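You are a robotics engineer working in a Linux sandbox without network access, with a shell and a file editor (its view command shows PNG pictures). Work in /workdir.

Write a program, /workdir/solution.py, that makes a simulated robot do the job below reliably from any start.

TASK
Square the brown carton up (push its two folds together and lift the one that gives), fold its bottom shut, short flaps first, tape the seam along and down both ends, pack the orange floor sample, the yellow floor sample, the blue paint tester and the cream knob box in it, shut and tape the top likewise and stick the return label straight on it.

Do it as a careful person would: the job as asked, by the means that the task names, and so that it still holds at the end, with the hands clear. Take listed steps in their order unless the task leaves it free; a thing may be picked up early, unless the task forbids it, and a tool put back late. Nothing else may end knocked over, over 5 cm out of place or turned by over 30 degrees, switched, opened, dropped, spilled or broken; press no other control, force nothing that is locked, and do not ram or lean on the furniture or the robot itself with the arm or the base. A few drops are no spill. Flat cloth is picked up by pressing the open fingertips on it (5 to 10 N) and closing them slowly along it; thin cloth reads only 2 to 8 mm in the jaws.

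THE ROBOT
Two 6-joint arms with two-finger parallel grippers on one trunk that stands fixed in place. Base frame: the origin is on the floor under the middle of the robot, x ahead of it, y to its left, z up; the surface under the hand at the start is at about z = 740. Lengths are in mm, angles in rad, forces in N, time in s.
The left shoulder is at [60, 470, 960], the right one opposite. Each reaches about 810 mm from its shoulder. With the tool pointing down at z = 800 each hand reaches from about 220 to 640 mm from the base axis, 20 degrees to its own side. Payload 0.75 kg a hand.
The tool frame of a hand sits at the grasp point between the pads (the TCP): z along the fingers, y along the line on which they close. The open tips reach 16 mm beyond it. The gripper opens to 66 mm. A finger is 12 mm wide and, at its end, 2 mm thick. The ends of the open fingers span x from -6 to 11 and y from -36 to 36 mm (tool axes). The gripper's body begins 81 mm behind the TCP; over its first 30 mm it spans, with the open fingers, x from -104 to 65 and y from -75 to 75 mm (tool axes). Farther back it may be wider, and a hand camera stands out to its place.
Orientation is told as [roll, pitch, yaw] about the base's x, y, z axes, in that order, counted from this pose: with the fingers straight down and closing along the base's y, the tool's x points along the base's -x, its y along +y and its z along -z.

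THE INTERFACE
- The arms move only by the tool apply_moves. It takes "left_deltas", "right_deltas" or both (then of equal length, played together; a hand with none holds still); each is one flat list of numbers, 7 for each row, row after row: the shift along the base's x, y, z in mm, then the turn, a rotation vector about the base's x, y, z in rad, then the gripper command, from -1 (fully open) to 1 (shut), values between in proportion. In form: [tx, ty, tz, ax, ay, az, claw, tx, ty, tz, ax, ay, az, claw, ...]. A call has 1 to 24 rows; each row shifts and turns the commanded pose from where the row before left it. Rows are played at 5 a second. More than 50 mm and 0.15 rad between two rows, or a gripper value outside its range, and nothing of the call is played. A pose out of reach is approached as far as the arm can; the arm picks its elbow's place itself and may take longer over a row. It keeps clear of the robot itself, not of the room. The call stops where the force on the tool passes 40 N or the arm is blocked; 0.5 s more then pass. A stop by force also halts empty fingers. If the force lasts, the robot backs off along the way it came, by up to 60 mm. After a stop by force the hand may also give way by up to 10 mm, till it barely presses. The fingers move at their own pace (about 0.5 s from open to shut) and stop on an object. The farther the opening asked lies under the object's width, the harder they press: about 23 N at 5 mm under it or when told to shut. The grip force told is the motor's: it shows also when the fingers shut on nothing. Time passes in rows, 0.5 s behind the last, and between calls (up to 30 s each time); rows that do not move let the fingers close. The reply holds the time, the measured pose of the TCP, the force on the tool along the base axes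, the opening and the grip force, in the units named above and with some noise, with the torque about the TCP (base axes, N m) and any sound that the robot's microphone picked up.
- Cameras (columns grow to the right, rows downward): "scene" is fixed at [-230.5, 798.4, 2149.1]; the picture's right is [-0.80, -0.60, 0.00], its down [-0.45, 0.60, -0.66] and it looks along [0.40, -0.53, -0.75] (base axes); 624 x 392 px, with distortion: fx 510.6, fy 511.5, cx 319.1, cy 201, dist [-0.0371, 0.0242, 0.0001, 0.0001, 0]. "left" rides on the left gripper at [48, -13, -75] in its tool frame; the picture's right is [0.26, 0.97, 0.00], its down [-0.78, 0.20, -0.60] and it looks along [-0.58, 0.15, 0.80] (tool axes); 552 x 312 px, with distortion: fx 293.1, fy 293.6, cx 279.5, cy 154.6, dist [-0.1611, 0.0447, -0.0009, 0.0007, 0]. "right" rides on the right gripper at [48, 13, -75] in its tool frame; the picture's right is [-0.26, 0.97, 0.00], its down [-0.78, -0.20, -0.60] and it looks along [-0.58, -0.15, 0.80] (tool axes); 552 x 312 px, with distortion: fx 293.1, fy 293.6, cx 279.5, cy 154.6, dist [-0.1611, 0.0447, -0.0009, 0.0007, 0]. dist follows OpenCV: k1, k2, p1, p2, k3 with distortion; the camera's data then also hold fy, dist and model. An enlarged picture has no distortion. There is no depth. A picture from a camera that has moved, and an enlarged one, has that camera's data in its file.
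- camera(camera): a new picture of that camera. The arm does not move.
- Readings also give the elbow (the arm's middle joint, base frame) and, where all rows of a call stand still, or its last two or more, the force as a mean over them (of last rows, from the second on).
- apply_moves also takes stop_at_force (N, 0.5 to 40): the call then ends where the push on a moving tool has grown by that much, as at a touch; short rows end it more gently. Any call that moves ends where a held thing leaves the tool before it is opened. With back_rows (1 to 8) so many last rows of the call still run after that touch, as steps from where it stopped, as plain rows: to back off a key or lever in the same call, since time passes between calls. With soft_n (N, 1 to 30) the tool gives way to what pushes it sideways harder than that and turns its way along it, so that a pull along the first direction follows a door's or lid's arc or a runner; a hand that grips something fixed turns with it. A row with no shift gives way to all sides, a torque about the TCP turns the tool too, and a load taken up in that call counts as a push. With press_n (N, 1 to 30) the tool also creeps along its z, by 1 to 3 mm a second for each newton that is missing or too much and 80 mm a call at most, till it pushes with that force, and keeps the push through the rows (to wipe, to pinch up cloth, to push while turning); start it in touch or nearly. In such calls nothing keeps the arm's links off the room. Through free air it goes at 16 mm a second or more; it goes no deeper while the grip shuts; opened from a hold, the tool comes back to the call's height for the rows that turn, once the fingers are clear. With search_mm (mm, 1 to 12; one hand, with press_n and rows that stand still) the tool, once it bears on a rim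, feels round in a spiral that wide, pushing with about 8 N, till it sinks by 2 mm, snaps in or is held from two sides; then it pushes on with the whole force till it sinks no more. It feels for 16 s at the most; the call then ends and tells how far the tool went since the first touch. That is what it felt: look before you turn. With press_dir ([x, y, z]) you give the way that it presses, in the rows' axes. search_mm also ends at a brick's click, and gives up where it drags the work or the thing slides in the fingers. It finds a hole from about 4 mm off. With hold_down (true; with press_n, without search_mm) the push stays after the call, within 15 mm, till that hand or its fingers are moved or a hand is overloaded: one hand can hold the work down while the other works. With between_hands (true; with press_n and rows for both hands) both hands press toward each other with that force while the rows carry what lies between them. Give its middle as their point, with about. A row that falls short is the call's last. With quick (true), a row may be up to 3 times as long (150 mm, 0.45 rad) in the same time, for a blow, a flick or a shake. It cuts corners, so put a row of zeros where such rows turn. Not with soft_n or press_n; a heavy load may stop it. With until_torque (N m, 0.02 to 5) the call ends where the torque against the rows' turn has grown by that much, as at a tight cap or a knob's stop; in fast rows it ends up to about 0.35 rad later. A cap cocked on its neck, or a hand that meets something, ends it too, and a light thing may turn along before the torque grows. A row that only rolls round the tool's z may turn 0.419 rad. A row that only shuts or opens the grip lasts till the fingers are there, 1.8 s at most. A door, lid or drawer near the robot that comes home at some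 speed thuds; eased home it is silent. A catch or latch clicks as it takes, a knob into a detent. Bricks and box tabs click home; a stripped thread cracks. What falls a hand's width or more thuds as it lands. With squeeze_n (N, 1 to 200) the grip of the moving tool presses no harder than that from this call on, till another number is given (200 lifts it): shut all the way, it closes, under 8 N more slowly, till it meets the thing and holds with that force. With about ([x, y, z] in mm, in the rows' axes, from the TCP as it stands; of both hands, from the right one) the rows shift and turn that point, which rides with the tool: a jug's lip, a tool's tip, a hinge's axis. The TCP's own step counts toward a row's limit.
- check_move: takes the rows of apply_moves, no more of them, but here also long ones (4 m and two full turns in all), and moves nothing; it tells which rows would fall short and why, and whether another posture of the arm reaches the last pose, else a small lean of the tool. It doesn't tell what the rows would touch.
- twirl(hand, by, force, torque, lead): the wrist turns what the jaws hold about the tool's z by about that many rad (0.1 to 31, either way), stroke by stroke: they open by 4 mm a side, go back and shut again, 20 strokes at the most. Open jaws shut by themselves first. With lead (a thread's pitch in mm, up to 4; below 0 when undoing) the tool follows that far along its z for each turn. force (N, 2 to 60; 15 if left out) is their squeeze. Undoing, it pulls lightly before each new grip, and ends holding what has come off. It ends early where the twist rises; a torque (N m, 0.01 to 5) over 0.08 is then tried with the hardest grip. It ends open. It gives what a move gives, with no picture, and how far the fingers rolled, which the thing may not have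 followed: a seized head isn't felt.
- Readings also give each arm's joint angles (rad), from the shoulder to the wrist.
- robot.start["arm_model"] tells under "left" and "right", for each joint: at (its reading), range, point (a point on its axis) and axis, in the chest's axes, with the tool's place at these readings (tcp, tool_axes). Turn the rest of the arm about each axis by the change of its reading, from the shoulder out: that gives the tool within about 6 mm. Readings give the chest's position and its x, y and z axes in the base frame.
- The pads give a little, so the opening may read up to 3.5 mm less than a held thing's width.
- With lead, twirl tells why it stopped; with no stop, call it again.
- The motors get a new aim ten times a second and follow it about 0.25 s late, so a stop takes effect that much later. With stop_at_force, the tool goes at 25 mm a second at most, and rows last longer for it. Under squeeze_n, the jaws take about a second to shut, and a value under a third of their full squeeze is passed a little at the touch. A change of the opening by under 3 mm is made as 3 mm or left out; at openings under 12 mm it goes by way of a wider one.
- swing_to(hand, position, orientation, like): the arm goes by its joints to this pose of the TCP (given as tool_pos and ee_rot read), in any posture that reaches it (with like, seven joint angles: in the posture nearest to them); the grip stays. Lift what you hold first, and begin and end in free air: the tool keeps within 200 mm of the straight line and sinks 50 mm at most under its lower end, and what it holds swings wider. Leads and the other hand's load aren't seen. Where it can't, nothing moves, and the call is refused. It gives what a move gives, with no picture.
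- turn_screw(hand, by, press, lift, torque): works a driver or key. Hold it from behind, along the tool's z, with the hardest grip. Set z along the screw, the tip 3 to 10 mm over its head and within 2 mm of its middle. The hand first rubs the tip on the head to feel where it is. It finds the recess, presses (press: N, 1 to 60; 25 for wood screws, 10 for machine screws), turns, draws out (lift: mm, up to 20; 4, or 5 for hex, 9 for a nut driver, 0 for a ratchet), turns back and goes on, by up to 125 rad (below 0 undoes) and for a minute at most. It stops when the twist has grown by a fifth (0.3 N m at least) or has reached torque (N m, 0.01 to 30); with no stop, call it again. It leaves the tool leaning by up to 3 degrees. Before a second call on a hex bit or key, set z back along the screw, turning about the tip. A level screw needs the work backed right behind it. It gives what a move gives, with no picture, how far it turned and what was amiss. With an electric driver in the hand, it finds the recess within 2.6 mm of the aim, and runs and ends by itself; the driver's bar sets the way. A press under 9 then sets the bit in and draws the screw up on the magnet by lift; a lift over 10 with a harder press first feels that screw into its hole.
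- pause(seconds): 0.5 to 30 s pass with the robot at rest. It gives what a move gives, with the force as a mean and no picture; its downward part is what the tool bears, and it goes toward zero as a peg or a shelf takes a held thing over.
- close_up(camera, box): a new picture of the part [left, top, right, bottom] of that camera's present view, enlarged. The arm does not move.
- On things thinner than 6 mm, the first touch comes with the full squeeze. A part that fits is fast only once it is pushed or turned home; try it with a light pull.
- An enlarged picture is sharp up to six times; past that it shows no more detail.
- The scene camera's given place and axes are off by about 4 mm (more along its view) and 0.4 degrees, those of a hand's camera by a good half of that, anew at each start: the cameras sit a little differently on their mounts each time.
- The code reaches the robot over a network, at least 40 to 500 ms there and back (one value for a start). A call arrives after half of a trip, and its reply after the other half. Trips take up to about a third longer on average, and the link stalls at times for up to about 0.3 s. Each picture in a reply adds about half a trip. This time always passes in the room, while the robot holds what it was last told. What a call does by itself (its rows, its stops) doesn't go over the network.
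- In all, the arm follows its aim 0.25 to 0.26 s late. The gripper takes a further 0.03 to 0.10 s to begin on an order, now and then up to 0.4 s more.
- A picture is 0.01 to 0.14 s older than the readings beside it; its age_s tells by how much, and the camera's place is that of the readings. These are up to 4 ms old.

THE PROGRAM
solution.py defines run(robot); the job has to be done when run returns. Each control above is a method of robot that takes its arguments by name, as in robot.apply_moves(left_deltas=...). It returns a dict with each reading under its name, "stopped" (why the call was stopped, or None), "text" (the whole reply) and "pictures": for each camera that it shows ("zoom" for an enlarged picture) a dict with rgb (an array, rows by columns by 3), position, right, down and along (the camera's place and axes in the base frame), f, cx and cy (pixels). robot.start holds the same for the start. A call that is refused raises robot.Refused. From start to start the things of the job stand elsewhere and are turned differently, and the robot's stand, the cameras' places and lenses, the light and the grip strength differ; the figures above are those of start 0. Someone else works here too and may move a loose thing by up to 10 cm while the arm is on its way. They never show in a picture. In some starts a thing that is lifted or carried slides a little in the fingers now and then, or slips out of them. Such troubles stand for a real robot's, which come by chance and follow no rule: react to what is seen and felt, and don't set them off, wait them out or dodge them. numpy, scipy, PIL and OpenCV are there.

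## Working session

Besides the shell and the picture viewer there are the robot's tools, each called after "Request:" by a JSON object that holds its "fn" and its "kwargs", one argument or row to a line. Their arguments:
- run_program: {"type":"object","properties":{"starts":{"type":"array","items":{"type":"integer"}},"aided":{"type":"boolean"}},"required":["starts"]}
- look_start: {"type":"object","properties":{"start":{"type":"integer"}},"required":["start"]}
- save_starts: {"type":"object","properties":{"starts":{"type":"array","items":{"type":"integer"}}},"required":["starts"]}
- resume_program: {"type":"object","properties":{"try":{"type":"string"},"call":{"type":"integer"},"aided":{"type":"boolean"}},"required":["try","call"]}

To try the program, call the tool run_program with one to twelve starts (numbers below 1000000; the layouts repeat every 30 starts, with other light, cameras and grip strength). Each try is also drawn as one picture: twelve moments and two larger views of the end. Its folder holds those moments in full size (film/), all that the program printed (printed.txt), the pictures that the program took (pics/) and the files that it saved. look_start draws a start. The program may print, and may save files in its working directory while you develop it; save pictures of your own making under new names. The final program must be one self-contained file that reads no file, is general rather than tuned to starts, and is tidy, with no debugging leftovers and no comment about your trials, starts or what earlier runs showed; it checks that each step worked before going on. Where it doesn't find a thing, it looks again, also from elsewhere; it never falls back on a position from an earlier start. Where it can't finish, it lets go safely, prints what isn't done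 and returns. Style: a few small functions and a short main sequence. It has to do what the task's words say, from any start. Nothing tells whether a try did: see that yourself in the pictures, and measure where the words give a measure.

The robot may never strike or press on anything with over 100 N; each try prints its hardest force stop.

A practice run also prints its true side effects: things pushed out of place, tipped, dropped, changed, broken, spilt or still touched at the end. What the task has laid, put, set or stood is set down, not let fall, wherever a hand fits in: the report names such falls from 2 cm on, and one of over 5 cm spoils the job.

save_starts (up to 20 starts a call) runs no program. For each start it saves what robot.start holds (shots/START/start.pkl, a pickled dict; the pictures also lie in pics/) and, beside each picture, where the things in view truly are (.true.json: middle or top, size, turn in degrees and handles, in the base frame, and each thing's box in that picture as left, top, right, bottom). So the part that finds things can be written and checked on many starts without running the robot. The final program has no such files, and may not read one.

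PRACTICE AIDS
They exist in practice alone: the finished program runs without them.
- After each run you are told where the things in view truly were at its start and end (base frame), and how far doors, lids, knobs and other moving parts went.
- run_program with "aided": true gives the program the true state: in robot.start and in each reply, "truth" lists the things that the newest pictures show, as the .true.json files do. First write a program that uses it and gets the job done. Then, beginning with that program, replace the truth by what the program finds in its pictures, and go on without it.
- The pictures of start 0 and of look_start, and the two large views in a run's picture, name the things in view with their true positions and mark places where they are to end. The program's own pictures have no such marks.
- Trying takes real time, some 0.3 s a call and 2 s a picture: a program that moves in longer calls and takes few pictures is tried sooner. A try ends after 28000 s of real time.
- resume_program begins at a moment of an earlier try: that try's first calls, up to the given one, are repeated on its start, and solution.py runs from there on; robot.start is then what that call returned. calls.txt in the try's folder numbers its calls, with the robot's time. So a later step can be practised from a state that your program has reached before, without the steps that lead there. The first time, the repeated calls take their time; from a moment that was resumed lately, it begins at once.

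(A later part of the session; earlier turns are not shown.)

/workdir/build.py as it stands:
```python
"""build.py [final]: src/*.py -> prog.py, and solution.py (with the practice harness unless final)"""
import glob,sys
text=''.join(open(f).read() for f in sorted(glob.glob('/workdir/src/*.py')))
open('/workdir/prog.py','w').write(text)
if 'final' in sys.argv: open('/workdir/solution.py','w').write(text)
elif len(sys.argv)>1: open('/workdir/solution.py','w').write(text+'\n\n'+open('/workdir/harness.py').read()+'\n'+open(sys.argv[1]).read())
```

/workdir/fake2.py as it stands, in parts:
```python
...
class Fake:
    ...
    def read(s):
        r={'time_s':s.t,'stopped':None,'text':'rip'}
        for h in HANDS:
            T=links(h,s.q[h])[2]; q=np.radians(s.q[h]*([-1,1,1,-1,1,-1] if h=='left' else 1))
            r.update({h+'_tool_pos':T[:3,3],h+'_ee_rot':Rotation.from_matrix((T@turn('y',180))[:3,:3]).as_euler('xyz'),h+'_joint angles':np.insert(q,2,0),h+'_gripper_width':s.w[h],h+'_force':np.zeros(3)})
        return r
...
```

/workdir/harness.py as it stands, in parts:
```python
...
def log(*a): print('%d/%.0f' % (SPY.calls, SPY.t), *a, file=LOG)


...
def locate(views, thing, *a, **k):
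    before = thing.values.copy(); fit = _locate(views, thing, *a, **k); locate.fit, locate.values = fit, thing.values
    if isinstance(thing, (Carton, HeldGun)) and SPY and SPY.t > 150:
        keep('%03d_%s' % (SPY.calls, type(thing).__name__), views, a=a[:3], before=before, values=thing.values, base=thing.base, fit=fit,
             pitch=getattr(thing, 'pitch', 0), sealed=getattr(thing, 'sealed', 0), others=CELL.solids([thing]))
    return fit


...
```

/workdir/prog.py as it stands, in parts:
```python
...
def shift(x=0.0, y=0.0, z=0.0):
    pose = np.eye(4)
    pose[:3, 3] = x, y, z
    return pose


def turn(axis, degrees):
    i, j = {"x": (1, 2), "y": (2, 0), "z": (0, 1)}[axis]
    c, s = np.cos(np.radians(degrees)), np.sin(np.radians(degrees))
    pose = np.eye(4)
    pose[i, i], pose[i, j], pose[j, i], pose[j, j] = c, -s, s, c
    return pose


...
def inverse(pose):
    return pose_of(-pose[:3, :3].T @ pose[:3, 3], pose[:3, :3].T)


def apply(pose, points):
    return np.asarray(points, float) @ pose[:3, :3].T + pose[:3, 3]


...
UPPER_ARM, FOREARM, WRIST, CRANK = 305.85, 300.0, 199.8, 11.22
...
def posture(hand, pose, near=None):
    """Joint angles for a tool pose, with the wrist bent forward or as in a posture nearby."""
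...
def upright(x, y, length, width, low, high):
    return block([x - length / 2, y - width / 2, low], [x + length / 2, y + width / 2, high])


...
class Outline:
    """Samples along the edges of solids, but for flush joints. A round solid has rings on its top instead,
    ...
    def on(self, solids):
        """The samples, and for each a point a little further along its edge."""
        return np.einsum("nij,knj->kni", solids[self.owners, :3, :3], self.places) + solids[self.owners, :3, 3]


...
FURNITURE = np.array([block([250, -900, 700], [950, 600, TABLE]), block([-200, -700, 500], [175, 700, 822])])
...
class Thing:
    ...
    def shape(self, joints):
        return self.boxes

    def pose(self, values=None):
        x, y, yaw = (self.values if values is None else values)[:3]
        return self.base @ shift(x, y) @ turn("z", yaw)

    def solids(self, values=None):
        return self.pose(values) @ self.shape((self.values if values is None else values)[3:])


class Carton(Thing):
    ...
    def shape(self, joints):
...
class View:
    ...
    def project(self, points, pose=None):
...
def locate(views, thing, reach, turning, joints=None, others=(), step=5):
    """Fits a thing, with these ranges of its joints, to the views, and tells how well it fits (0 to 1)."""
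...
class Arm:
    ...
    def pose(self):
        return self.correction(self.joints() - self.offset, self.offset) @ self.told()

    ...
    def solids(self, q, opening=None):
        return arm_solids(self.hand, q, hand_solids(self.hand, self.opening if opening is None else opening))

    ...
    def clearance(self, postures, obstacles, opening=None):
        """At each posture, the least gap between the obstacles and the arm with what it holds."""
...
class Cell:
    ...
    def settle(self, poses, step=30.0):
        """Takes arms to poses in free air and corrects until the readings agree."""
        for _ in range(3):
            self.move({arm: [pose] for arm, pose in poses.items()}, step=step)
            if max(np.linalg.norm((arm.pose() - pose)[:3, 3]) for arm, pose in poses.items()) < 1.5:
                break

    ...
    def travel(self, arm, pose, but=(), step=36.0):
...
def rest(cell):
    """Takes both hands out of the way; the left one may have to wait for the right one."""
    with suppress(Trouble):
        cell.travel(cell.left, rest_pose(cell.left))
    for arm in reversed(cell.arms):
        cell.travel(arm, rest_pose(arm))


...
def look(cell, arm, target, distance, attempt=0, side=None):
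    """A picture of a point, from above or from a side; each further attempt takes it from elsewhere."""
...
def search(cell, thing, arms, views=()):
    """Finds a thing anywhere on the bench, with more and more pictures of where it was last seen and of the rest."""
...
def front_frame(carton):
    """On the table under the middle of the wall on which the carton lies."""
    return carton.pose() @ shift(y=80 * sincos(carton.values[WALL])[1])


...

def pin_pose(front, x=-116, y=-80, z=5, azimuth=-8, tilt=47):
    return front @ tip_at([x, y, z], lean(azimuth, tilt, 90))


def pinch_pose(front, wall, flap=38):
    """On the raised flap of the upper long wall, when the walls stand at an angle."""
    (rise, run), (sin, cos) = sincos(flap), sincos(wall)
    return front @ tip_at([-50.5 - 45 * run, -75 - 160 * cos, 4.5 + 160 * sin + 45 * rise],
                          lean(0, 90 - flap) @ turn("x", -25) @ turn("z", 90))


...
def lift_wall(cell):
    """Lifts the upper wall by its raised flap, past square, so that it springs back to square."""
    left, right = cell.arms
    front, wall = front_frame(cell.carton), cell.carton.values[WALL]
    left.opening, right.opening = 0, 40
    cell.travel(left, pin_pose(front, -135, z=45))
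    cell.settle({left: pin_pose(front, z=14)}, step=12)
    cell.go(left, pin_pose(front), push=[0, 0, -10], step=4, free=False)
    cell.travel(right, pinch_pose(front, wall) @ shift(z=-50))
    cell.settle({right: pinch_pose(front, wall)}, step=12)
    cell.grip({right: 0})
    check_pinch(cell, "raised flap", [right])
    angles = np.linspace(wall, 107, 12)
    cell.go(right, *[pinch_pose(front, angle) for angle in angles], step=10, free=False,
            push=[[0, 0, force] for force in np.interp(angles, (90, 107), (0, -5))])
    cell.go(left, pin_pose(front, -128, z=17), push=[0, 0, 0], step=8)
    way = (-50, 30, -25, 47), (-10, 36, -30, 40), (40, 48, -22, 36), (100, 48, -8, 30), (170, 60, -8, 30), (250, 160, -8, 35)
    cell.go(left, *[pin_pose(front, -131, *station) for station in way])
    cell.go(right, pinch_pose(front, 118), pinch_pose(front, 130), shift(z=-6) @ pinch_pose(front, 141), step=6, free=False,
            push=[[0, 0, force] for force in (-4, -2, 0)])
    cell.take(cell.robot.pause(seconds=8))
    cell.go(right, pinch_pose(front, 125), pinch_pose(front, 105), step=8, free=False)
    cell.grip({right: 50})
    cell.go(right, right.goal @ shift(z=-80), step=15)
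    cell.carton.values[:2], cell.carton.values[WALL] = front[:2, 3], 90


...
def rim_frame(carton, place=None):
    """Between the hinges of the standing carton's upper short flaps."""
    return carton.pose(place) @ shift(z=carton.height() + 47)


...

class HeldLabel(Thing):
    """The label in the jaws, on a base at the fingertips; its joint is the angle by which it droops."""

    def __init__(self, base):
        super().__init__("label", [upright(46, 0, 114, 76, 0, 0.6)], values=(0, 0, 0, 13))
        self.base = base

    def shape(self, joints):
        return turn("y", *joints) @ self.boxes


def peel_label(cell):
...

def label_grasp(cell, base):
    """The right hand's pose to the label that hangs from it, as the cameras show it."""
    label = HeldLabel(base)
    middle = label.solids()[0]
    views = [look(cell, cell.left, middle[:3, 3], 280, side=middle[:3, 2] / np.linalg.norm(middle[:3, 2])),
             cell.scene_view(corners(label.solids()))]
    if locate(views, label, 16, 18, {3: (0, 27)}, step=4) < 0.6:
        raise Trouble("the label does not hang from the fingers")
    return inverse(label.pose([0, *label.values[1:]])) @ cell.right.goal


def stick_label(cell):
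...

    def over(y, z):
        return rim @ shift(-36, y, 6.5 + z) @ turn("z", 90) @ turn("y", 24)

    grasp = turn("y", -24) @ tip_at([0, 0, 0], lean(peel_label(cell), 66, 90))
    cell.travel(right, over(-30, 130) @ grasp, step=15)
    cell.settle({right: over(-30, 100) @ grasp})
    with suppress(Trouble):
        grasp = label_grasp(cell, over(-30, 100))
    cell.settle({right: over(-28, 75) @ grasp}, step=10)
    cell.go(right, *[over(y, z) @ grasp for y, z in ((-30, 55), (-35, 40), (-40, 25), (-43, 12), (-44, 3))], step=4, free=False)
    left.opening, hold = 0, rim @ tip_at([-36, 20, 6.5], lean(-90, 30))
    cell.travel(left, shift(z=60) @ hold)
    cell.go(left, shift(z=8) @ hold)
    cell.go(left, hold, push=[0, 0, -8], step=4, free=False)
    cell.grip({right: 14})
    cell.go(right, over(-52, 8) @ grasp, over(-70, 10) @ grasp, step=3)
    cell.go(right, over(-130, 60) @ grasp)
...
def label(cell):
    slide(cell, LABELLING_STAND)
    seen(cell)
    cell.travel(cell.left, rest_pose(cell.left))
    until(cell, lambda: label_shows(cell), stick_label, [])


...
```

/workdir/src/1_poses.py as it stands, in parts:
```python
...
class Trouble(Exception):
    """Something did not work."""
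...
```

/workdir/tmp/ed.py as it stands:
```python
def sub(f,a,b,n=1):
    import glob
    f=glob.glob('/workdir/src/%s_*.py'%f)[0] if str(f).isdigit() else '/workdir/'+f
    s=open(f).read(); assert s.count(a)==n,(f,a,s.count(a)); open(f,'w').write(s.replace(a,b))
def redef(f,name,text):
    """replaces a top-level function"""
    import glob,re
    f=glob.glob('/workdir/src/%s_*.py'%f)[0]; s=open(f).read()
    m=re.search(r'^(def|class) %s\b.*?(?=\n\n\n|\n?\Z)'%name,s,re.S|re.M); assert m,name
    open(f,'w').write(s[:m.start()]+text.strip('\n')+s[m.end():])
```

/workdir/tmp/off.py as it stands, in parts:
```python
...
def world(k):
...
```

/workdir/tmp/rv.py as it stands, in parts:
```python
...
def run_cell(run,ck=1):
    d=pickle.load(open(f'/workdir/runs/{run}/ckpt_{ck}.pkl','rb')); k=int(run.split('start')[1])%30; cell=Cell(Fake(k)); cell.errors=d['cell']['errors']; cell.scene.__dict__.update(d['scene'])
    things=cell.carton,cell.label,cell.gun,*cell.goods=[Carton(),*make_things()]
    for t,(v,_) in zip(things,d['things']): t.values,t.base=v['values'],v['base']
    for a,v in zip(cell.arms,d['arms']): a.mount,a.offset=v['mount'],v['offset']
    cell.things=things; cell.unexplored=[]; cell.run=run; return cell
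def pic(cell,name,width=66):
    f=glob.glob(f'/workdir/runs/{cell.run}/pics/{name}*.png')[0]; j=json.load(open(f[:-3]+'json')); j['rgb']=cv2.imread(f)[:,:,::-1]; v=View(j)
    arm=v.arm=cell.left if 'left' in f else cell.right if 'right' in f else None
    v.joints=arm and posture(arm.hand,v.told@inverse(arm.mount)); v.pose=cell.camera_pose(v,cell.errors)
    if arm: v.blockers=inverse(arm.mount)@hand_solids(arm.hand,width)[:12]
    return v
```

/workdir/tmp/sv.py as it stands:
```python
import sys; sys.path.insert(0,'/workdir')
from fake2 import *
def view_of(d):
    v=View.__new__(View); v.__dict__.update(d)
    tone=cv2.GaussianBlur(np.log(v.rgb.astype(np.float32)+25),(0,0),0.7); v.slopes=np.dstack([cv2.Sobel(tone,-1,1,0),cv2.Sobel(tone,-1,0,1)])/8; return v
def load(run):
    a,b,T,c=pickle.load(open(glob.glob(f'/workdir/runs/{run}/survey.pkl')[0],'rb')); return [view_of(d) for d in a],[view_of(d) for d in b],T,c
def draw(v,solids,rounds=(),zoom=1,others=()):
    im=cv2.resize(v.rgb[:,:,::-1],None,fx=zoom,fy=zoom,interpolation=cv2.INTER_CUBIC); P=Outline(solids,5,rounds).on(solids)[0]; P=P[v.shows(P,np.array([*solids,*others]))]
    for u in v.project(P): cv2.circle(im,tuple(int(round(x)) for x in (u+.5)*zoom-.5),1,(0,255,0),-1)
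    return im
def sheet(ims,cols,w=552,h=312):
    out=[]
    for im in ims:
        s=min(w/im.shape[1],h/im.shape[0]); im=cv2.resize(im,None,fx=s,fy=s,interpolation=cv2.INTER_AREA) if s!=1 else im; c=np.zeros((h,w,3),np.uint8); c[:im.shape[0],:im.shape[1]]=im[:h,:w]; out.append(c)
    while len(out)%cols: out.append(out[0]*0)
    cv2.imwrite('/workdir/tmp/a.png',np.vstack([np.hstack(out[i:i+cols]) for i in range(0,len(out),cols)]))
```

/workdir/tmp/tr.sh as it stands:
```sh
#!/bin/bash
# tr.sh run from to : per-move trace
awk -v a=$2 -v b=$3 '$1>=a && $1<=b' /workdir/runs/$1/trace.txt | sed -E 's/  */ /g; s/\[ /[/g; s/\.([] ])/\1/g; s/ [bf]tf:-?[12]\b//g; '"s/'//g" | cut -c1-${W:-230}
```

```bash
cd /workdir; sed -i 's/isinstance(thing, (Carton, HeldGun))/isinstance(thing, (Carton, HeldGun, HeldLabel))/' harness.py; for s in 79 64 68 69 81 65; do grep "checkpoint 10" runs/107_start$s/log.txt; n=$(grep label_grasp runs/107_start$s/log.txt | cut -d/ -f1); ls runs/107_start$s/pics | tail -8 | tr '\n' ' '; echo $n; done; cat tmp/rv.py | head -30
```

```text
628/1480 == checkpoint 10 after shut and tape the top 
726_zoom.json 726_zoom.png 750_zoom.json 750_zoom.png 754_left.json 754_left.png 756_right.json 756_right.png 664
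591/1235 == checkpoint 10 after shut and tape the top 
683_zoom.json 683_zoom.png 709_zoom.json 709_zoom.png 711_left.json 711_left.png 714_right.json 714_right.png 626
672/1584 == checkpoint 10 after shut and tape the top 
772_zoom.json 772_zoom.png 796_zoom.json 796_zoom.png 799_left.json 799_left.png 801_right.json 801_right.png 709
583/1257 == checkpoint 10 after shut and tape the top 
674_zoom.json 674_zoom.png 697_zoom.json 697_zoom.png 701_left.json 701_left.png 703_right.json 703_right.png 616
574/1249 == checkpoint 10 after shut and tape the top 
665_zoom.json 665_zoom.png 689_zoom.json 689_zoom.png 692_left.json 692_left.png 694_right.json 694_right.png 608
631/1363 == checkpoint 10 after shut and tape the top 
724_zoom.json 724_zoom.png 747_zoom.json 747_zoom.png 749_left.json 749_left.png 751_right.json 751_right.png 666
"""views of a run, from its pics/ and a checkpoint"""
from sv import *
import prog,os
def run_cell(run,ck=1):
    d=pickle.load(open(f'/workdir/runs/{run}/ckpt_{ck}.pkl','rb')); k=int(run.split('start')[1])%30; cell=Cell(Fake(k)); cell.errors=d['cell']['errors']; cell.scene.__dict__.update(d['scene'])
    things=cell.carton,cell.label,cell.gun,*cell.goods=[Carton(),*make_things()]
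    for t,(v,_) in zip(things,d['things']): t.values,t.base=v['values'],v['base']
    for a,v in zip(cell.arms,d['arms']): a.mount,a.offset=v['mount'],v['offset']
    cell.things=things; cell.unexplored=[]; cell.run=run; return cell
def pic(cell,name,width=66):
    f=glob.glob(f'/workdir/runs/{cell.run}/pics/{name}*.png')[0]; j=json.load(open(f[:-3]+'json')); j['rgb']=cv2.imread(f)[:,:,::-1]; v=View(j)
    arm=v.arm=cell.left if 'left' in f else cell.right if 'right' in f else None
    v.joints=arm and posture(arm.hand,v.told@inverse(arm.mount)); v.pose=cell.camera_pose(v,cell.errors)
    if arm: v.blockers=inverse(arm.mount)@hand_solids(arm.hand,width)[:12]
    return v
```

```bash
cd /workdir/tmp; cat > t20.py <<'E'
import sys,re; sys.path.insert(0,'/workdir')
from rv import *
from prog import *
np.set_printoptions(precision=1,suppress=True)
def case(run):
    cell=run_cell(run,11); cell.carton.pitch,cell.carton.sealed=90,True
    fs=sorted(glob.glob(f'/workdir/runs/{run}/pics/*.png'),key=lambda f:int(os.path.basename(f).split('_')[0])); n=[os.path.basename(f)[:-4] for f in fs]
    z=[i for i,f in enumerate(n) if 'zoom' in f][-2]
    s=open(f'/workdir/runs/{run}/log.txt').read(); m=re.search(r'label_grasp fit.*\] (\S+) (\S+)',s); cy=float(re.findall(r"stick_label.*\| \[.*?\] (\S+)/",s)[-1])+90
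    return cell,[pic(cell,n[z-1]),pic(cell,n[z])],(float(m.group(1))-cy if m else np.nan), cy-cell.carton.values[2]
def draw(v,solids,c,im):
    p=v.project(Outline(solids,2).on(solids)[0])*2
    for x,y in p.astype(int): cv2.circle(im,(x,y),0,c,-1)
if __name__=='__main__':
  ims=[]
  for s in (79,64,68,69):
    cell,views,true,cerr=case(f'107_start{s}'); rim=rim_frame(cell.carton); L=HeldLabel(rim@shift(-36,-30,106.5)@turn('z',90)@turn('y',24))
    fit=locate(views,L,16,18,{3:(0,27)},step=4); print(s,fit,L.values,true,cerr)
    for v in views:
        im=cv2.resize(v.rgb[:,:,::-1],None,fx=2,fy=2); draw(v,L.solids(),(0,0,255),im); draw(v,np.array([rim@upright(0,0,166,226,-90,6.5)]),(0,255,0),im)
        if v.arm:
            c=(v.project(L.solids()[0,:3,3])*2).astype(int); x,y=np.clip(c[0]-240,0,im.shape[1]-480),np.clip(c[1]-240,0,im.shape[0]-480); im=im[y:y+480,x:x+480]
        ims.append(cv2.resize(im,(400,400)))
  cv2.imwrite('s.png',np.vstack([np.hstack(ims[0::2]),np.hstack(ims[1::2])]))
E
timeout 200 python3 t20.py
```

```text
79 0.6774193548387096 [4.9 6.1 4.9 9. ] 0.0 -0.8454783597696984
64 0.6510263929618768 [ 0.4  2.6  2.  13.7] -3.0 0.5607381069204713
68 0.5161290322580645 [ 6.2 -0.9  0.3 12. ] nan -0.2600874028742233
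69 0.45161290322580644 [-3.6  1.5  2.3  8.1] nan 0.9682627964357025
```

View /workdir/tmp/s.png

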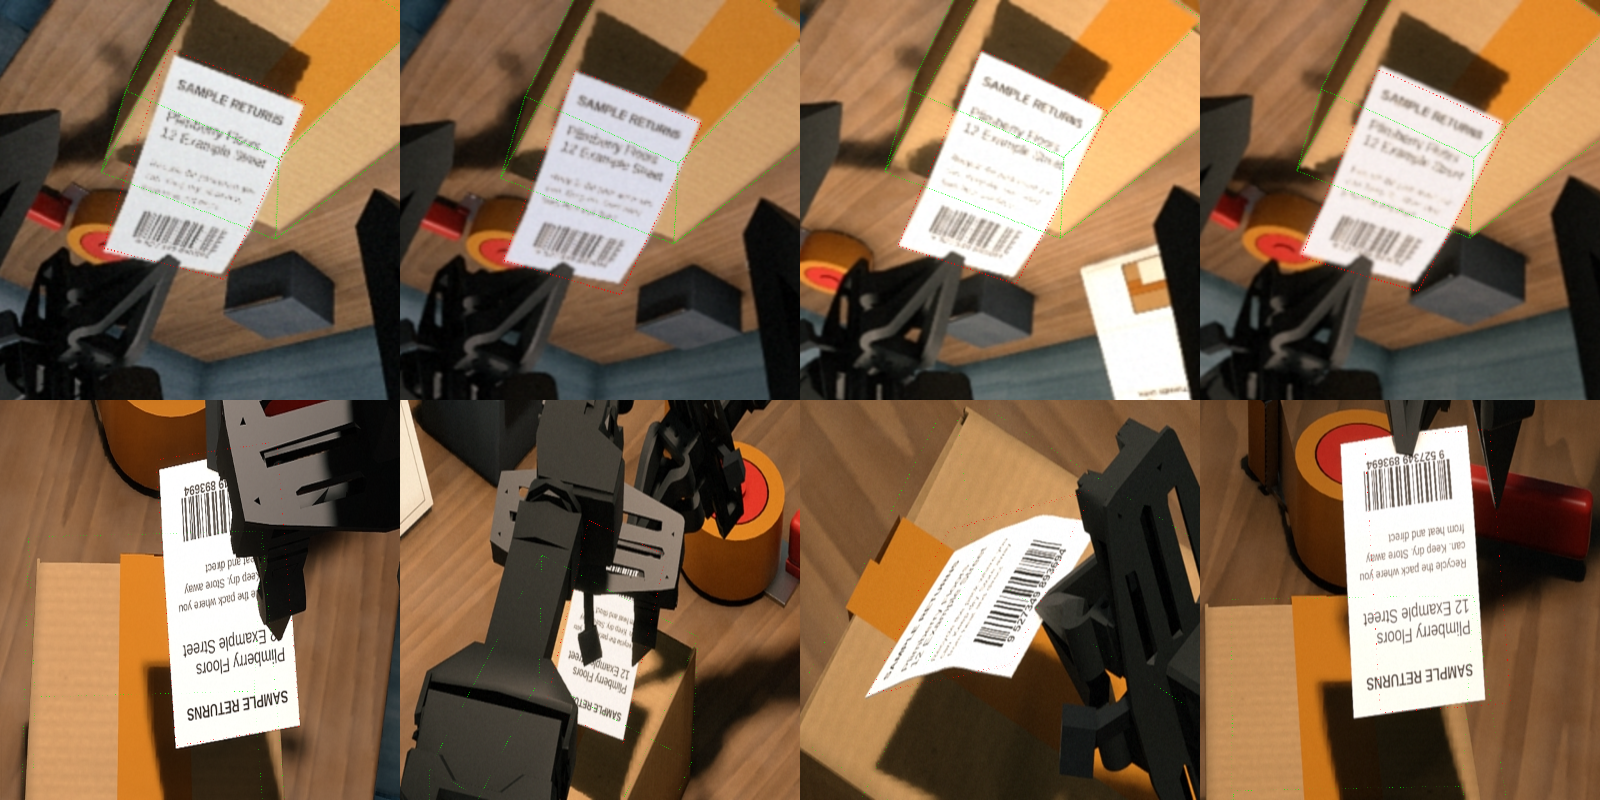

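```bash
cd /workdir/tmp; grep -n "class Outline" -A36 ../src/2_solids.py; cat > t21.py <<'E'
from t20 import *
class H2(Thing):
    def __init__(s,base,k=27,b=0):
        super().__init__("label",[upright((k-11)/2,0,k+11,76,0,0.2),upright((103-k)/2,0,103-k,76,0,0.2)],values=(0,0,0,22)); s.base,s.k,s.b=base,k,b
    def shape(s,j): return turn('y',s.b)@np.array([s.boxes[0],shift(s.k)@turn('y',*j)@s.boxes[1]])
cases={s:case(f'107_start{s}') for s in (60,64,65,68,69,74,75,76,78,79,81,88)}
true={68:-2,69:-3}
for k,b,both in ((27,0,1),(27,0,0),(27,-4,1),(20,0,1)):
    out=[]
    for s,(cell,views,t,cerr) in cases.items():
        rim=rim_frame(cell.carton); L=H2(rim@shift(-36,-30,106.5)@turn('z',90)@turn('y',24),k,b)
        fit=locate(views if both else views[:1],L,16,18,{3:(12,33)},step=4); out.append([fit*100,*L.values,true.get(s,t)+cerr])
    out=np.array(out); print(k,b,both); print(out.T.round(0).astype(int)); print('err',(out[:,3]-out[:,5]).mean().round(1),(out[:,3]-out[:,5]).std().round(1))
E
timeout 300 python3 t21.py
```

```text
41:class Outline:
42-    """Samples along the edges of solids, but for flush joints. A round solid has rings on its top instead,
43-    for which `rounds` gives the shares of its width."""
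44-
45-    def __init__(self, solids, spacing, rounds=()):
46-        owners, places = [], []
47-        for number, half in enumerate(halves(solids)):
48-            if number in rounds:
49-                count = int(np.pi * half[0] / spacing) * 2
50-                pairs = [[[*np.multiply(share, sincos(360 * k / count + ahead)), 1] for ahead in (0, 2)]
51-                         for share in rounds[number] for k in range(count)]
52-            else:
53-                pairs = [[np.roll([along + ahead / half[axis], a, b], axis) for ahead in (0, 1)]
54-                         for axis in np.flatnonzero(half > 5) for a in (-1, 1) for b in (-1, 1)
55-                         for along in np.linspace(-1, 1, 2 * max(2, int(2 * half[axis] / spacing)) + 1)[1::2]]
56-            owners += [number] * len(pairs)
57-            places += pairs
58-        self.owners, self.places = np.array(owners), np.array(places).transpose(1, 0, 2)
59-        keep = (gaps(self.on(solids)[0], solids) < 0.4).sum(0) == 1
60-        self.owners, self.places = self.owners[keep], self.places[:, keep]
61-
62-    def on(self, solids):
63-        """The samples, and for each a point a little further along its edge."""
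64-        return np.einsum("nij,knj->kni", solids[self.owners, :3, :3], self.places) + solids[self.owners, :3, 3]
65-
66-
67-def samples(solids, spacing):
68-    return Outline(solids, spacing).on(solids)[0]
69-
70-
71-def apart(solids, others):
72-    return gaps(samples(solids, 12), others).min()
73-
74-
75-def hand_solids(hand, opening):
76-    """The gripper in its tool frame: twelve slices of the fingers, then rail, body and cameras."""
77-    solids = []
27 0 1
[[80 58 77 59 43 88 89 93 90 69 92 94]
 [ 7  1  2  7 -6  3  0  1 -4  5  8  1]
 [ 3  2  5  0  0  3  0  2  1  6  3  2]
 [ 0  2  1  0  5  0  0  1  0  5  4  1]
 [20 22 17 21 13 16 18 17 15 14 19 14]
 [-1 -2  4 -2 -2 -1  0  1 -1 -1  6 -1]]
err 1.7 2.8
27 0 0
[[94 80 86 80 92 95 95 95 96 79 95 95]
 [ 6  3  3  8  0  3 -1  0 -4  4  6  0]
 [ 4  2  5 -1  3  4  0  2  1  4  3  2]
 [ 0  2  1  0  0  0  0  1  0  3  4  0]
 [18 24  9 23 21 19 15 14 18 22 14 15]
 [-1 -2  4 -2 -2 -1  0  1 -1 -1  6 -1]]
err 1.1 2.0
27 -4 1
[[84 57 84 50 49 91 96 94 92 67 90 91]
 [ 8  3  3  7  0  3  1  1 -4  5  8  1]
 [ 3  2  5  2  3  3  0  2  1  6  3  2]
 [ 0  3  1 -1  1  0  0  1  0  5  4  1]
 [26 17 22 24 18 22 23 23 21 20 27 20]
 [-1 -2  4 -2 -2 -1  0  1 -1 -1  6 -1]]
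err 1.4 2.5
20 0 1
[[ 81  60  77  58  50  88  89  95  91  65  90  95]
 [  7   1   2   9 -12   2   0   1  -4   5   7   1]
 [  3   2   5   0 -15   3   0   2   1   6   3   2]
 [  0   2   1  -2   5   0   0   1   0   5   4   1]
 [ 18  20  15  27  37  15  15  13  14  12  17  12]
 [ -1  -2   4  -2  -2  -1   0   1  -1  -1   6  -1]]
err 1.6 2.9
```

```bash
cd /workdir/tmp; cat > t22.py <<'E'
from t20 import *
exec(open('t21.py').read().split('cases=')[0].split('\n',1)[1])
ims=[]
for s in (79,64,65,68):
    cell,views,t,cerr=case(f'107_start{s}'); rim=rim_frame(cell.carton); L=H2(rim@shift(-36,-30,106.5)@turn('z',90)@turn('y',24)); v=views[0]
    fit=locate([v],L,16,18,{3:(12,33)},step=4); print(s,fit,L.values,t+cerr, apply(inverse(L.base@turn('y',13)),v.pose[:3,3]))
    im=cv2.resize(v.rgb[:,:,::-1],None,fx=3,fy=3,interpolation=cv2.INTER_CUBIC)
    for x,y in (v.project(Outline(L.solids(),3).on(L.solids())[0])*3+1).astype(int): cv2.circle(im,(x,y),1,(0,0,255),-1)
    c=(v.project(L.solids()[1,:3,3])*3).astype(int); x,y=np.clip(c[0]-250,0,im.shape[1]-500),np.clip(c[1]-190,0,im.shape[0]-500); ims.append(cv2.resize(im[y:y+500,x:x+500],(380,380)))
cv2.imwrite('s.png',np.hstack(ims))
E
timeout 300 python3 t22.py
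```

```text
79 0.791907514450867 [ 4.5  4.4  3.4 22.4] -0.8454783597696984 [106.7  83.6 254.3]
64 0.7976878612716763 [ 3.   2.   2.2 24.2] -2.4392618930795287 [113.1  81.5 257.2]
65 0.8554913294797688 [2.6 5.3 1.1 9.4] 3.991340814800356 [111.9  86.  254.8]
68 0.7976878612716763 [ 7.9 -0.9 -0.2 23.3] nan [106.6  81.1 252.8]
```

View /workdir/tmp/s.png

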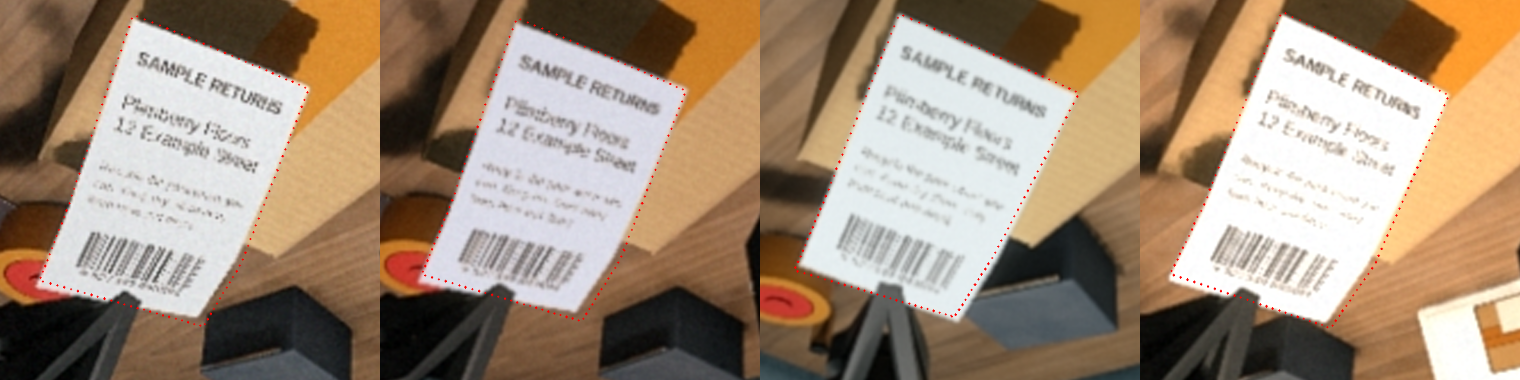

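```bash
cd /workdir/tmp; python3 - <<'E'
from ed import *
redef(8,'HeldLabel','''
class HeldLabel(Thing):
    """The label in the jaws, on a base at the fingertips; its joint is the angle by which its free part droops."""

    def __init__(self, base):
        super().__init__("label", [upright(8, 0, 38, 76, 0, 0.2), upright(38, 0, 76, 76, 0, 0.2)], values=(0, 0, 0, 19))
        self.base = base

    def shape(self, joints):
        return np.array([self.boxes[0], shift(27) @ turn("y", *joints) @ self.boxes[1]])
''')
redef(8,'label_grasp','''
def label_grasp(cell, base):
    """The right hand's pose to the label that hangs from it, between what the left camera shows and what was meant."""
    for attempt in range(2):
        label, middle = HeldLabel(base), base @ turn("y", 13) @ shift(46)
        if locate([look(cell, cell.left, middle[:3, 3], 280, attempt, middle[:3, 2])], label, 16, 18, {3: (12, 27)}, step=4) > 0.6:
            return inverse(label.pose(label.values * [0, 1, 0.6, 1])) @ cell.right.goal
    raise Trouble("the label does not hang from the fingers")
''')
sub(8,'''    with suppress(Trouble):
        grasp = label_grasp(cell, over(-30, 100))
''','''    grasp = label_grasp(cell, over(-30, 100))
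''')
sub(9,"stick_label, [])","stick_label, [], [])")
E
cd ..; tmp/tr.sh 107_start65 178 183; tmp/tr.sh 107_start65 194 201 | cut -c1-150; grep -E "watch_carton|slide" runs/107_start65/log.txt | head -5 | cut -c1-120; grep -n "def joint_room" -B22 -A8 src/1_poses.py
```

```text
178 [look:874, travel:717] r err[7 1 12] w66.0 F[4 4 -0] q[35 -4 110 22 60 -19] | [458 60 742] -94.0/0 bbf:-40 fbf:1 lbf:-1 lw:2
181 [lift_wall:1034, travel:717] l err[4 11 3] w0.0 F[-1 6 2] q[-76 41 94 65 46 -24] | [458 60 742] -94.0/0 bbf:-40 fbf:1 lbf:-1 lw:2
182 [lift_wall:1035, settle:676] l err[0 0 0] w0.0 F[-1 4 2] q[-76 41 94 65 46 -24] | [458 60 742] -94.0/0 bbf:-40 fbf:1 lbf:-1 lw:2
183 [square_up:1807, let_go:1746] l err[0 -0 -0] w0.0 F[-1 4 1] q[-76 41 94 65 46 -24] | [458 60 742] -94.0/0 bbf:-40 fbf:1 lbf:-1 lw:2
196 [lift_wall:1034, travel:717] l err[3 8 1] w0.0 F[-1 5 2] q[-76 41 94 66 45 -24] | [458 60 742] -94.0/0 bbf:-40 fbf:1 lbf:-1 lw:2
198 [lift_wall:1035, settle:676] l err[-1 -1 -0] w0.0 F[-1 5 3] q[-75 47 90 71 44 -28] | [458 60 742] -94.0/0 bbf:-40 fbf:1 lbf:-1 lw:2
199 [lift_wall:1035, settle:676] l err[-0 0 -1] w0.0 F[0 -2 -0] q[-75 47 90 71 44 -28] | [458 60 742] -94.0/0 bbf:-40 fbf:1 lbf:-1 lw:2
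201 [square_up:1807, lift_wall:1036] l err[-1 3 -2] w0.0 F[-1 4 8] q[-75 48 90 71 43 -30] | [458 60 742] -94.0/0 bbf:-40 lbf:-1 lw:2
143/317 watch_carton fit 0.99 [400. -49. -13.   2.   0.   0.   0.   0.] | [421.  27. 742.] -103.0/0 lw:2
153/336 slide   l err[ 0.  0. -5.] w0 r err[ 1.  1. -4.] w0 | [464.  68. 742.] -95.0/0 lw:2
157/343 watch_carton fit 0.99 [454.  -9.  -5.   2.   0.   0.   0.   0.] | [464.  68. 742.] -95.0/0 lw:2
179/386 watch_carton fit 0.97 [450. -17.  -3.   2.   0.   0. -38.   0.] | [458.  60. 742.] -94.0/0 bbf:-40 fbf:1 lbf:-1 
194/416 watch_carton fit 0.97 [450. -17.  -4.   2.   0.   0. -37.   0.] | [458.  60. 742.] -94.0/0 bbf:-40 fbf:1 lbf:-1 
110-def posture(hand, pose, near=None):
111-    """Joint angles for a tool pose, with the wrist bent forward or as in a posture nearby."""
112-    w = apply(pose, [0, 0, -WRIST]) - shoulder(hand)
113-    d = min(np.linalg.norm(w), UPPER_ARM + FOREARM - 1e-6)
114-    bend = 180 - np.degrees(np.arccos((UPPER_ARM**2 + FOREARM**2 - d * d) / (2 * UPPER_ARM * FOREARM)))
115-    rise = np.arccos((UPPER_ARM**2 + d * d - FOREARM**2) / (2 * UPPER_ARM * d))
116-    q0, q1 = np.degrees([np.arctan2(w[1], w[0]), np.arctan2(np.hypot(w[0], w[1]), w[2]) - rise])
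117-    m = (turn("z", q0) @ turn("y", q1 + bend)).T @ pose
118-    wrist = np.arctan2(m[1, 2], m[0, 2]), np.arccos(np.clip(m[2, 2], -1, 1)), np.arctan2(m[2, 1], -m[2, 0])
119-    q = np.array([q0, q1 - CRANK, bend + CRANK, *np.degrees(wrist)])
120-    flipped = np.r_[q[:3], q[3] % 360 - 180, -q[4], q[5] % 360 - 180]
121-    return q if near is None or np.abs(q - near).sum() <= np.abs(flipped - near).sum() else flipped
122-
123-
124-def deflection(hand, q, force, point):
125-    """Degrees by which the joints' aims must lead for a point of the tool to exert a force."""
126-    if not np.any(force):
127-        return np.zeros(6)
128-    spots = np.array([apply(links(hand, q + np.degrees(1e-4) * way)[2], point) for way in np.eye(7, 6)])
129-    return np.degrees((spots[:6] - spots[6]) @ force / 1e-4 / STIFFNESS)
130-
131-
132:def joint_room(q):
133-    """Degrees to the nearest joint limit; a nearly straight elbow or wrist counts as one."""
134-    return min((q - JOINT_LOW).min(), (JOINT_HIGH - q).min(), q[2] - CRANK - 12, q[4] - 4)
```

```bash
cd /workdir/tmp; grep -n "FURNITURE =" -A2 ../src/*.py; cat off.py | head -20; python3 ../build.py; cat > t23.py <<'E'
from off import *
from prog import *
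np.set_printoptions(precision=0,suppress=True,linewidth=200)
cell=world(5); L,R=cell.arms; c=cell.carton
for place in ((450,-17,-4),(462,-20,0)):
  c.values[:]=[*place,2,0,0,-38,0]; front=front_frame(c)
  for az,tilt in ((-8,47),(-16,47),(-22,47),(-8,43),(-16,44),(-22,44)):
    ps=[pin_pose(front,-135,z=45,azimuth=az,tilt=tilt),pin_pose(front,azimuth=az,tilt=tilt)]; qs=[posture('left',p) for p in ps]
    body=L.clearance(qs,FURNITURE[1:2],1); flap=L.clearance(qs[1:],c.solids()[c.solids()[:,2,3]>760],1)
    arms=[L.clearance(qs[1:],R.solids(posture('right',pinch_pose(front,w)@shift(z=-b)),40),1)[0] for w,b in ((2,50),(2,0),(20,0),(60,0))]
    print(place,az,tilt,'body',body,'flap',flap,'arms',np.array(arms),'table',L.clearance(qs[1:],FURNITURE[:1],1),qs[1], apply(ps[1],[0,0,-WRIST]))
E
timeout 100 python3 t23.py
```

```text
../src/2_solids.py:93:FURNITURE = np.array([block([250, -900, 700], [950, 600, TABLE]), block([-200, -700, 500], [175, 700, 822])])
../src/2_solids.py-94-BENCH = block([260, -560, TABLE], [790, 400, TABLE + 75])
../src/2_solids.py-95-
"""offline world from the truth, with a watcher of joint room and clearance"""
from t8 import *
import prog
GUNS={5:(420,-330,-5),14:(502,-318,5),18:(470,-480,0),25:(452,-318,5),27:(560,-370,0),29:(480,-360,0)}
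def world(k):
    r=Fake(k); cell=Cell(r); T=truth(k); T.setdefault('red tape gun',{'centre':GUNS.get(k,(0,0,0))[:2],'yaw':GUNS.get(k,(0,0,0))[2]}); T.setdefault('blue paint tester',{'centre':(560,260),'yaw':0})
    cell.things=[cell.carton]+make_things(); cell.label,cell.gun,*cell.goods=cell.things[1:]
    for th in cell.things: th.values[:3]=tv(T,th)
    cell.wall=min(cell.wall,cell.gun.values[1]-180); cell.unexplored=[]; cell.worst={}; cell.but=[cell.carton]
    def watch(rows):
        for a in cell.arms:
            if a.hand not in rows: continue
            q=r.q[a.hand]; o=cell.right if a is cell.left else cell.left; j=np.r_[q-JOINT_LOW,JOINT_HIGH-q,q[2]-CRANK-12,q[4]-4]
            V={'q%d'%[0,1,2,3,4,5,0,1,2,3,4,5,2,4][j.argmin()]:j.min(),'plat':a.clearance([q],cell.fixtures()[:1],r.w[a.hand])[0],'wall':a.clearance([q],cell.fixtures()[1:2],r.w[a.hand])[0],'arm':a.clearance([q],o.solids(r.q[o.hand],r.w[o.hand]),r.w[a.hand])[0]}
            for th in cell.things:
                if th not in cell.but and th is not a.load: V[th.name[:5]]=a.clearance([q],th.solids(),r.w[a.hand])[0]
            for n,v in V.items(): n=a.hand[0].upper()+n; cell.worst[n]=min(cell.worst.get(n,99),v)
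    r.watch=watch; return r,cell
def report(cell,tag,lim=15):
    w={n:round(v) for n,v in cell.worst.items() if v<(0 if n[1]=='q' else lim)}; cell.worst={}Traceback (most recent call last):
  File "/workdir/tmp/t23.py", line 4, in <module>
    cell=world(5); L,R=cell.arms; c=cell.carton
                       ^^^^^^^^^
AttributeError: 'tuple' object has no attribute 'arms'
```

```bash
cd /workdir/tmp; sed -i 's/cell=world(5)/_,cell=world(5)/' t23.py; timeout 100 python3 t23.py
```

```text
(450, -17, -4) -8 47 body [-2. 17.] flap [20.] arms [59. 45. 58. 49.] table [2.] [-75.  48.  90.  72.  43. -30.] [179.  22. 892.]
(450, -17, -4) -16 47 body [-0. 11.] flap [18.] arms [71. 63. 75. 57.] table [2.] [-74.  46.  95.  81.  37. -32.] [185.  43. 892.]
(450, -17, -4) -22 47 body [3. 6.] flap [16.] arms [83. 75. 87. 61.] table [2.] [-72.  44.  99.  90.  32. -35.] [192.  58. 892.]
(450, -17, -4) -8 43 body [ 0. 19.] flap [17.] arms [56. 41. 55. 40.] table [2.] [-74.  47.  89.  65.  41. -23.] [190.  20. 903.]
(450, -17, -4) -16 44 body [ 1. 17.] flap [16.] arms [68. 59. 70. 52.] table [2.] [-73.  45.  94.  75.  35. -26.] [193.  40. 900.]
(450, -17, -4) -22 44 body [ 4. 13.] flap [14.] arms [79. 71. 81. 56.] table [2.] [-72.  44.  98.  82.  30. -27.] [199.  55. 900.]
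(462, -20, 0) -8 47 body [10. 23.] flap [20.] arms [59. 45. 58. 49.] table [2.] [-75.  51.  83.  67.  47. -25.] [189.  -0. 892.]
(462, -20, 0) -16 47 body [10. 22.] flap [18.] arms [71. 63. 75. 57.] table [2.] [-73.  49.  89.  74.  40. -27.] [194.  22. 892.]
(462, -20, 0) -22 47 body [12. 20.] flap [16.] arms [83. 75. 87. 61.] table [2.] [-72.  47.  93.  81.  35. -29.] [199.  37. 892.]
(462, -20, 0) -8 43 body [12. 31.] flap [17.] arms [56. 41. 55. 40.] table [2.] [-73.  51.  82.  60.  45. -19.] [200.  -2. 903.]
(462, -20, 0) -16 44 body [12. 31.] flap [16.] arms [68. 59. 70. 52.] table [2.] [-73.  48.  88.  69.  38. -21.] [201.  19. 900.]
(462, -20, 0) -22 44 body [14. 26.] flap [14.] arms [79. 71. 81. 56.] table [2.] [-71.  47.  91.  75.  33. -22.] [206.  34. 900.]
```

```bash
cd /workdir/tmp; cat > t23.py <<'E'
from off import *
from prog import *
np.set_printoptions(precision=0,suppress=True,linewidth=200)
_,cell=world(5); L,R=cell.arms; c=cell.carton
c.values[:]=[450,-17,-4,2,0,0,-38,0]; front=front_frame(c)
for az,tilt in ((-8,47),(-12,43),(-12,40)):
  for x,z in ((-135,45),(-135,70),(-130,35),(-126,25),(-116,14),(-116,5),(-128,17)):
    q=posture('left',pin_pose(front,x,z=z,azimuth=az,tilt=tilt))
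    print(az,tilt,x,z,'body',L.clearance([q],FURNITURE[1:2],1),'flap',L.clearance([q],c.solids()[c.solids()[:,2,3]>760],1),L.clearance([q],R.solids(posture('right',pinch_pose(front,2)),40),1),L.clearance([q],R.solids(posture('right',pinch_pose(front,50)),1),1),q)
E
timeout 100 python3 t23.py
```

```text
-8 47 -135 45 body [-2.] flap [21.] [53.] [27.] [-77.  42.  93.  68.  46. -26.]
-8 47 -135 70 body [10.] flap [24.] [61.] [22.] [-77.  39.  93.  65.  47. -22.]
-8 47 -130 35 body [3.] flap [20.] [50.] [33.] [-77.  43.  92.  69.  45. -27.]
-8 47 -126 25 body [7.] flap [20.] [49.] [34.] [-76.  45.  92.  70.  44. -28.]
-8 47 -116 14 body [17.] flap [15.] [45.] [37.] [-75.  47.  90.  71.  43. -28.]
-8 47 -116 5 body [17.] flap [20.] [45.] [45.] [-75.  48.  90.  72.  43. -30.]
-8 47 -128 17 body [5.] flap [26.] [51.] [40.] [-76.  46.  91.  71.  44. -29.]
-12 43 -135 45 body [1.] flap [20.] [59.] [28.] [-76.  40.  94.  64.  41. -19.]
-12 43 -135 70 body [16.] flap [23.] [67.] [25.] [-76.  37.  94.  61.  42. -15.]
-12 43 -130 35 body [6.] flap [19.] [55.] [33.] [-75.  41.  94.  65.  40. -20.]
-12 43 -126 25 body [10.] flap [18.] [53.] [35.] [-74.  43.  93.  67.  39. -21.]
-12 43 -116 14 body [20.] flap [12.] [49.] [37.] [-73.  45.  92.  68.  38. -21.]
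-12 43 -116 5 body [20.] flap [16.] [49.] [43.] [-73.  46.  91.  69.  38. -23.]
-12 43 -128 17 body [8.] flap [23.] [55.] [40.] [-75.  44.  93.  68.  39. -22.]
-12 40 -135 45 body [5.] flap [20.] [56.] [24.] [-75.  40.  93.  58.  40. -13.]
-12 40 -135 70 body [22.] flap [23.] [66.] [22.] [-75.  36.  93.  55.  42.  -9.]
-12 40 -130 35 body [8.] flap [18.] [52.] [30.] [-74.  41.  92.  60.  39. -14.]
-12 40 -126 25 body [12.] flap [16.] [50.] [30.] [-74.  43.  92.  61.  38. -15.]
-12 40 -116 14 body [22.] flap [10.] [45.] [32.] [-72.  45.  91.  62.  37. -15.]
-12 40 -116 5 body [22.] flap [14.] [45.] [38.] [-72.  46.  90.  63.  37. -16.]
-12 40 -128 17 body [10.] flap [21.] [52.] [34.] [-74.  44.  92.  62.  38. -16.]
```

```bash
cd /workdir/tmp; python3 - <<'E'
from ed import *
sub(6,"azimuth=-8, tilt=47):","azimuth=-12, tilt=43):")
sub(6,"cell.travel(left, pin_pose(front, -135, z=45))\n    cell.settle({left: pin_pose(front, z=14)}, step=12)","cell.travel(left, pin_pose(front, -130, z=62))\n    cell.settle({left: pin_pose(front, -119, z=14)}, step=12)")
sub(6,"way = (-50, 30, -25, 47), (-10","way = (-50, 30, -25, 44), (-10")
E
cat t13.py; sed -n 93,98p ../src/2_solids.py; grep -n "def make_things" -A16 ../src/2_solids.py; sed -n 128,156p ../src/2_solids.py
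```

```text
from off import *
prog.watch_carton=lambda *a,**k: True
prog.is_there=lambda *a,**k: 1
def mg(cell):
    cell.n=getattr(cell,'n',0)+1; d=(50,50,35)[(cell.n-1)%3]; cell.right.grasp=gun_grasp(d); cell.droop=50; return d
prog.measure_gun=mg; prog.check_grasp=lambda *a: 0; prog.check_pinch=lambda *a: 0
Cell.hand_view=lambda *a: None; Cell.scene_view=lambda *a: None
Arm.width=lambda s: breadth(s.load) if s.load else s.reading[s.hand+'_gripper_width'] if s.opening else s.fake
Arm.fake=0
pu=prog.pick_up
def pick(cell,arm,thing,*a):
    arm.fake=breadth(thing); cell.but=[cell.carton,thing]; pu(cell,arm,thing,*a); arm.fake=0
prog.pick_up=pick
def lg(cell): print('  let_go',sys.exc_info()[1]); raise SystemError
prog.let_go=lg
import time
prog.roller_lag=lambda cell: np.zeros(3)
ps=prog.press_shut
def press(cell,*a):
    try: ps(cell,*a)
    except Trouble as e:
        if 'did not shut' not in str(e): raise
    cell.carton.values[:3]+=5,0,-3.5
prog.press_shut=press
for k in [int(a) for a in sys.argv[1:]] or range(30):
    r,cell=world(k); c=cell.carton; out=''; rest(cell); cell.worst={}; t0=time.time()
    def S(tag,f,*a):
        global out
        f(cell,*a); out+=report(cell,tag,6)
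    try:
        S('clear',clear_bench); cell.but=[c]; rest(cell); p=roomiest(cell,FLAT_PLACES,(262,380),6); out+=' '+str(p)
        S('slide',slide,p); S('hook',raise_flap,2); c.values[FAR]=-38; S('lift',lift_wall); rest(cell); S('up',stand_up,FIRST_STAND); S('short',fold_short_flaps); S('long',fold_long_flaps,roomiest(cell,TAPING_STANDS-[0,0,6*c.sealed],(166,226),20))
        S('take',take_gun); S('start',start_tape); S('tape',run_tape,-52); S('end',end_tape); S('off',draw_off); S('put',put_gun_back); rest(cell); S('lay',lay_down,LYING); rest(cell); S('up2',stand_up,PACKING_STAND); rest(cell)
        for t in cell.goods: S('stow',stow,t)
        S('short2',fold_short_flaps); S('long2',fold_long_flaps,roomiest(cell,TAPING_STANDS-[0,0,6*c.sealed],(166,226),20)); S('take',take_gun); S('start',start_tape); S('tape',run_tape,-52); S('end',end_tape); S('off',draw_off); S('put',put_gun_back); rest(cell); S('slide2',slide,(400,10,15)); rest(cell); cell.but=[cell.label]; S('label',stick_label)
    except (Trouble,SystemError) as e:
        import traceback; out+=' [%s %s]'%(e,[f.name for f in traceback.extract_tb(sys.exc_info()[2])][2:])
    print(k,out,r.n,round(r.t),'%.0fs'%(time.time()-t0),flush=True)
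FURNITURE = np.array([block([250, -900, 700], [950, 600, TABLE]), block([-200, -700, 500], [175, 700, 822])])
BENCH = block([260, -560, TABLE], [790, 400, TABLE + 75])


# ---------------------------------------------------------------- the things

148:def make_things():
149-    """The label on its feeder, the tape gun (hub, roll, roller, handle) and the goods, as they are packed."""
150-    return [Thing("label", [upright(0, 0, 114, 76, 74.4, 75), upright(30, 0, 110, 117, 0, 72.5)], (), "white", 60),
151-            Thing("tape gun", [upright(0, 0, 74.5, 74.5, 50, 55), upright(0, 0, 107, 107, 5, 54),
152-                               upright(103, -59.5, 23, 23, 3, 55), upright(-124, -27, 130, 18, 10, 46)], {0: [1], 1: [1], 2: [1]}, "red", weight=3),
153-            Thing("orange sample", [upright(0, 0, 100, 50, 0, 20)], (), "orange"),
154-            Thing("yellow sample", [upright(0, 0, 120, 48, 0, 20)], (), "yellow"),
155-            Thing("knob box", [upright(0, 0, 70, 45, 0, 38)], (), "white"),
156-            Thing("paint tester", [upright(0, 0, 54, 54, 0, 41)], {0: [0.83, 1]}, "blue", 0)]
        wall, *flaps = joints
        sin, cos = sincos(wall)
        solids, corner = [], turn("y", self.pitch) @ turn("z", -90) @ shift(-110 - 80 * cos, 0, -80 * sin)
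        for k, flap in enumerate(flaps):
            length, hinge, bend = (160, 47, 180 - wall) if k % 2 else (220, 50.5, wall)
            solids += [corner @ block([0, -hinge, -3], [length, hinge, 0])]
            solids += [corner @ shift(y=end * hinge) @ turn("x", end * angle)
                       @ block([3, 0, -3], [length - 3, end * 80, 0]) for end, angle in ((-1, flap), (1, 90 * self.sealed))]
            corner = corner @ shift(length) @ turn("y", -bend)
        return shift(z=self.height(wall)) @ np.array(solids)

    def covers(self, points):
        """Whether it lies flat under these points."""
        return self.values[3] < 10 and (np.abs(apply(inverse(self.pose()), points)[:, :2]) < [125, 180]).all()

    def height(self, wall=90):
        """Of its middle above the table."""
        return (53.5 if self.sealed else 130.5) if self.pitch else 3 + 80 * sincos(wall)[0]


def make_things():
    """The label on its feeder, the tape gun (hub, roll, roller, handle) and the goods, as they are packed."""
    return [Thing("label", [upright(0, 0, 114, 76, 74.4, 75), upright(30, 0, 110, 117, 0, 72.5)], (), "white", 60),
            Thing("tape gun", [upright(0, 0, 74.5, 74.5, 50, 55), upright(0, 0, 107, 107, 5, 54),
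                               upright(103, -59.5, 23, 23, 3, 55), upright(-124, -27, 130, 18, 10, 46)], {0: [1], 1: [1], 2: [1]}, "red", weight=3),
            Thing("orange sample", [upright(0, 0, 100, 50, 0, 20)], (), "orange"),
            Thing("yellow sample", [upright(0, 0, 120, 48, 0, 20)], (), "yellow"),
            Thing("knob box", [upright(0, 0, 70, 45, 0, 38)], (), "white"),
            Thing("paint tester", [upright(0, 0, 54, 54, 0, 41)], {0: [0.83, 1]}, "blue", 0)]
```

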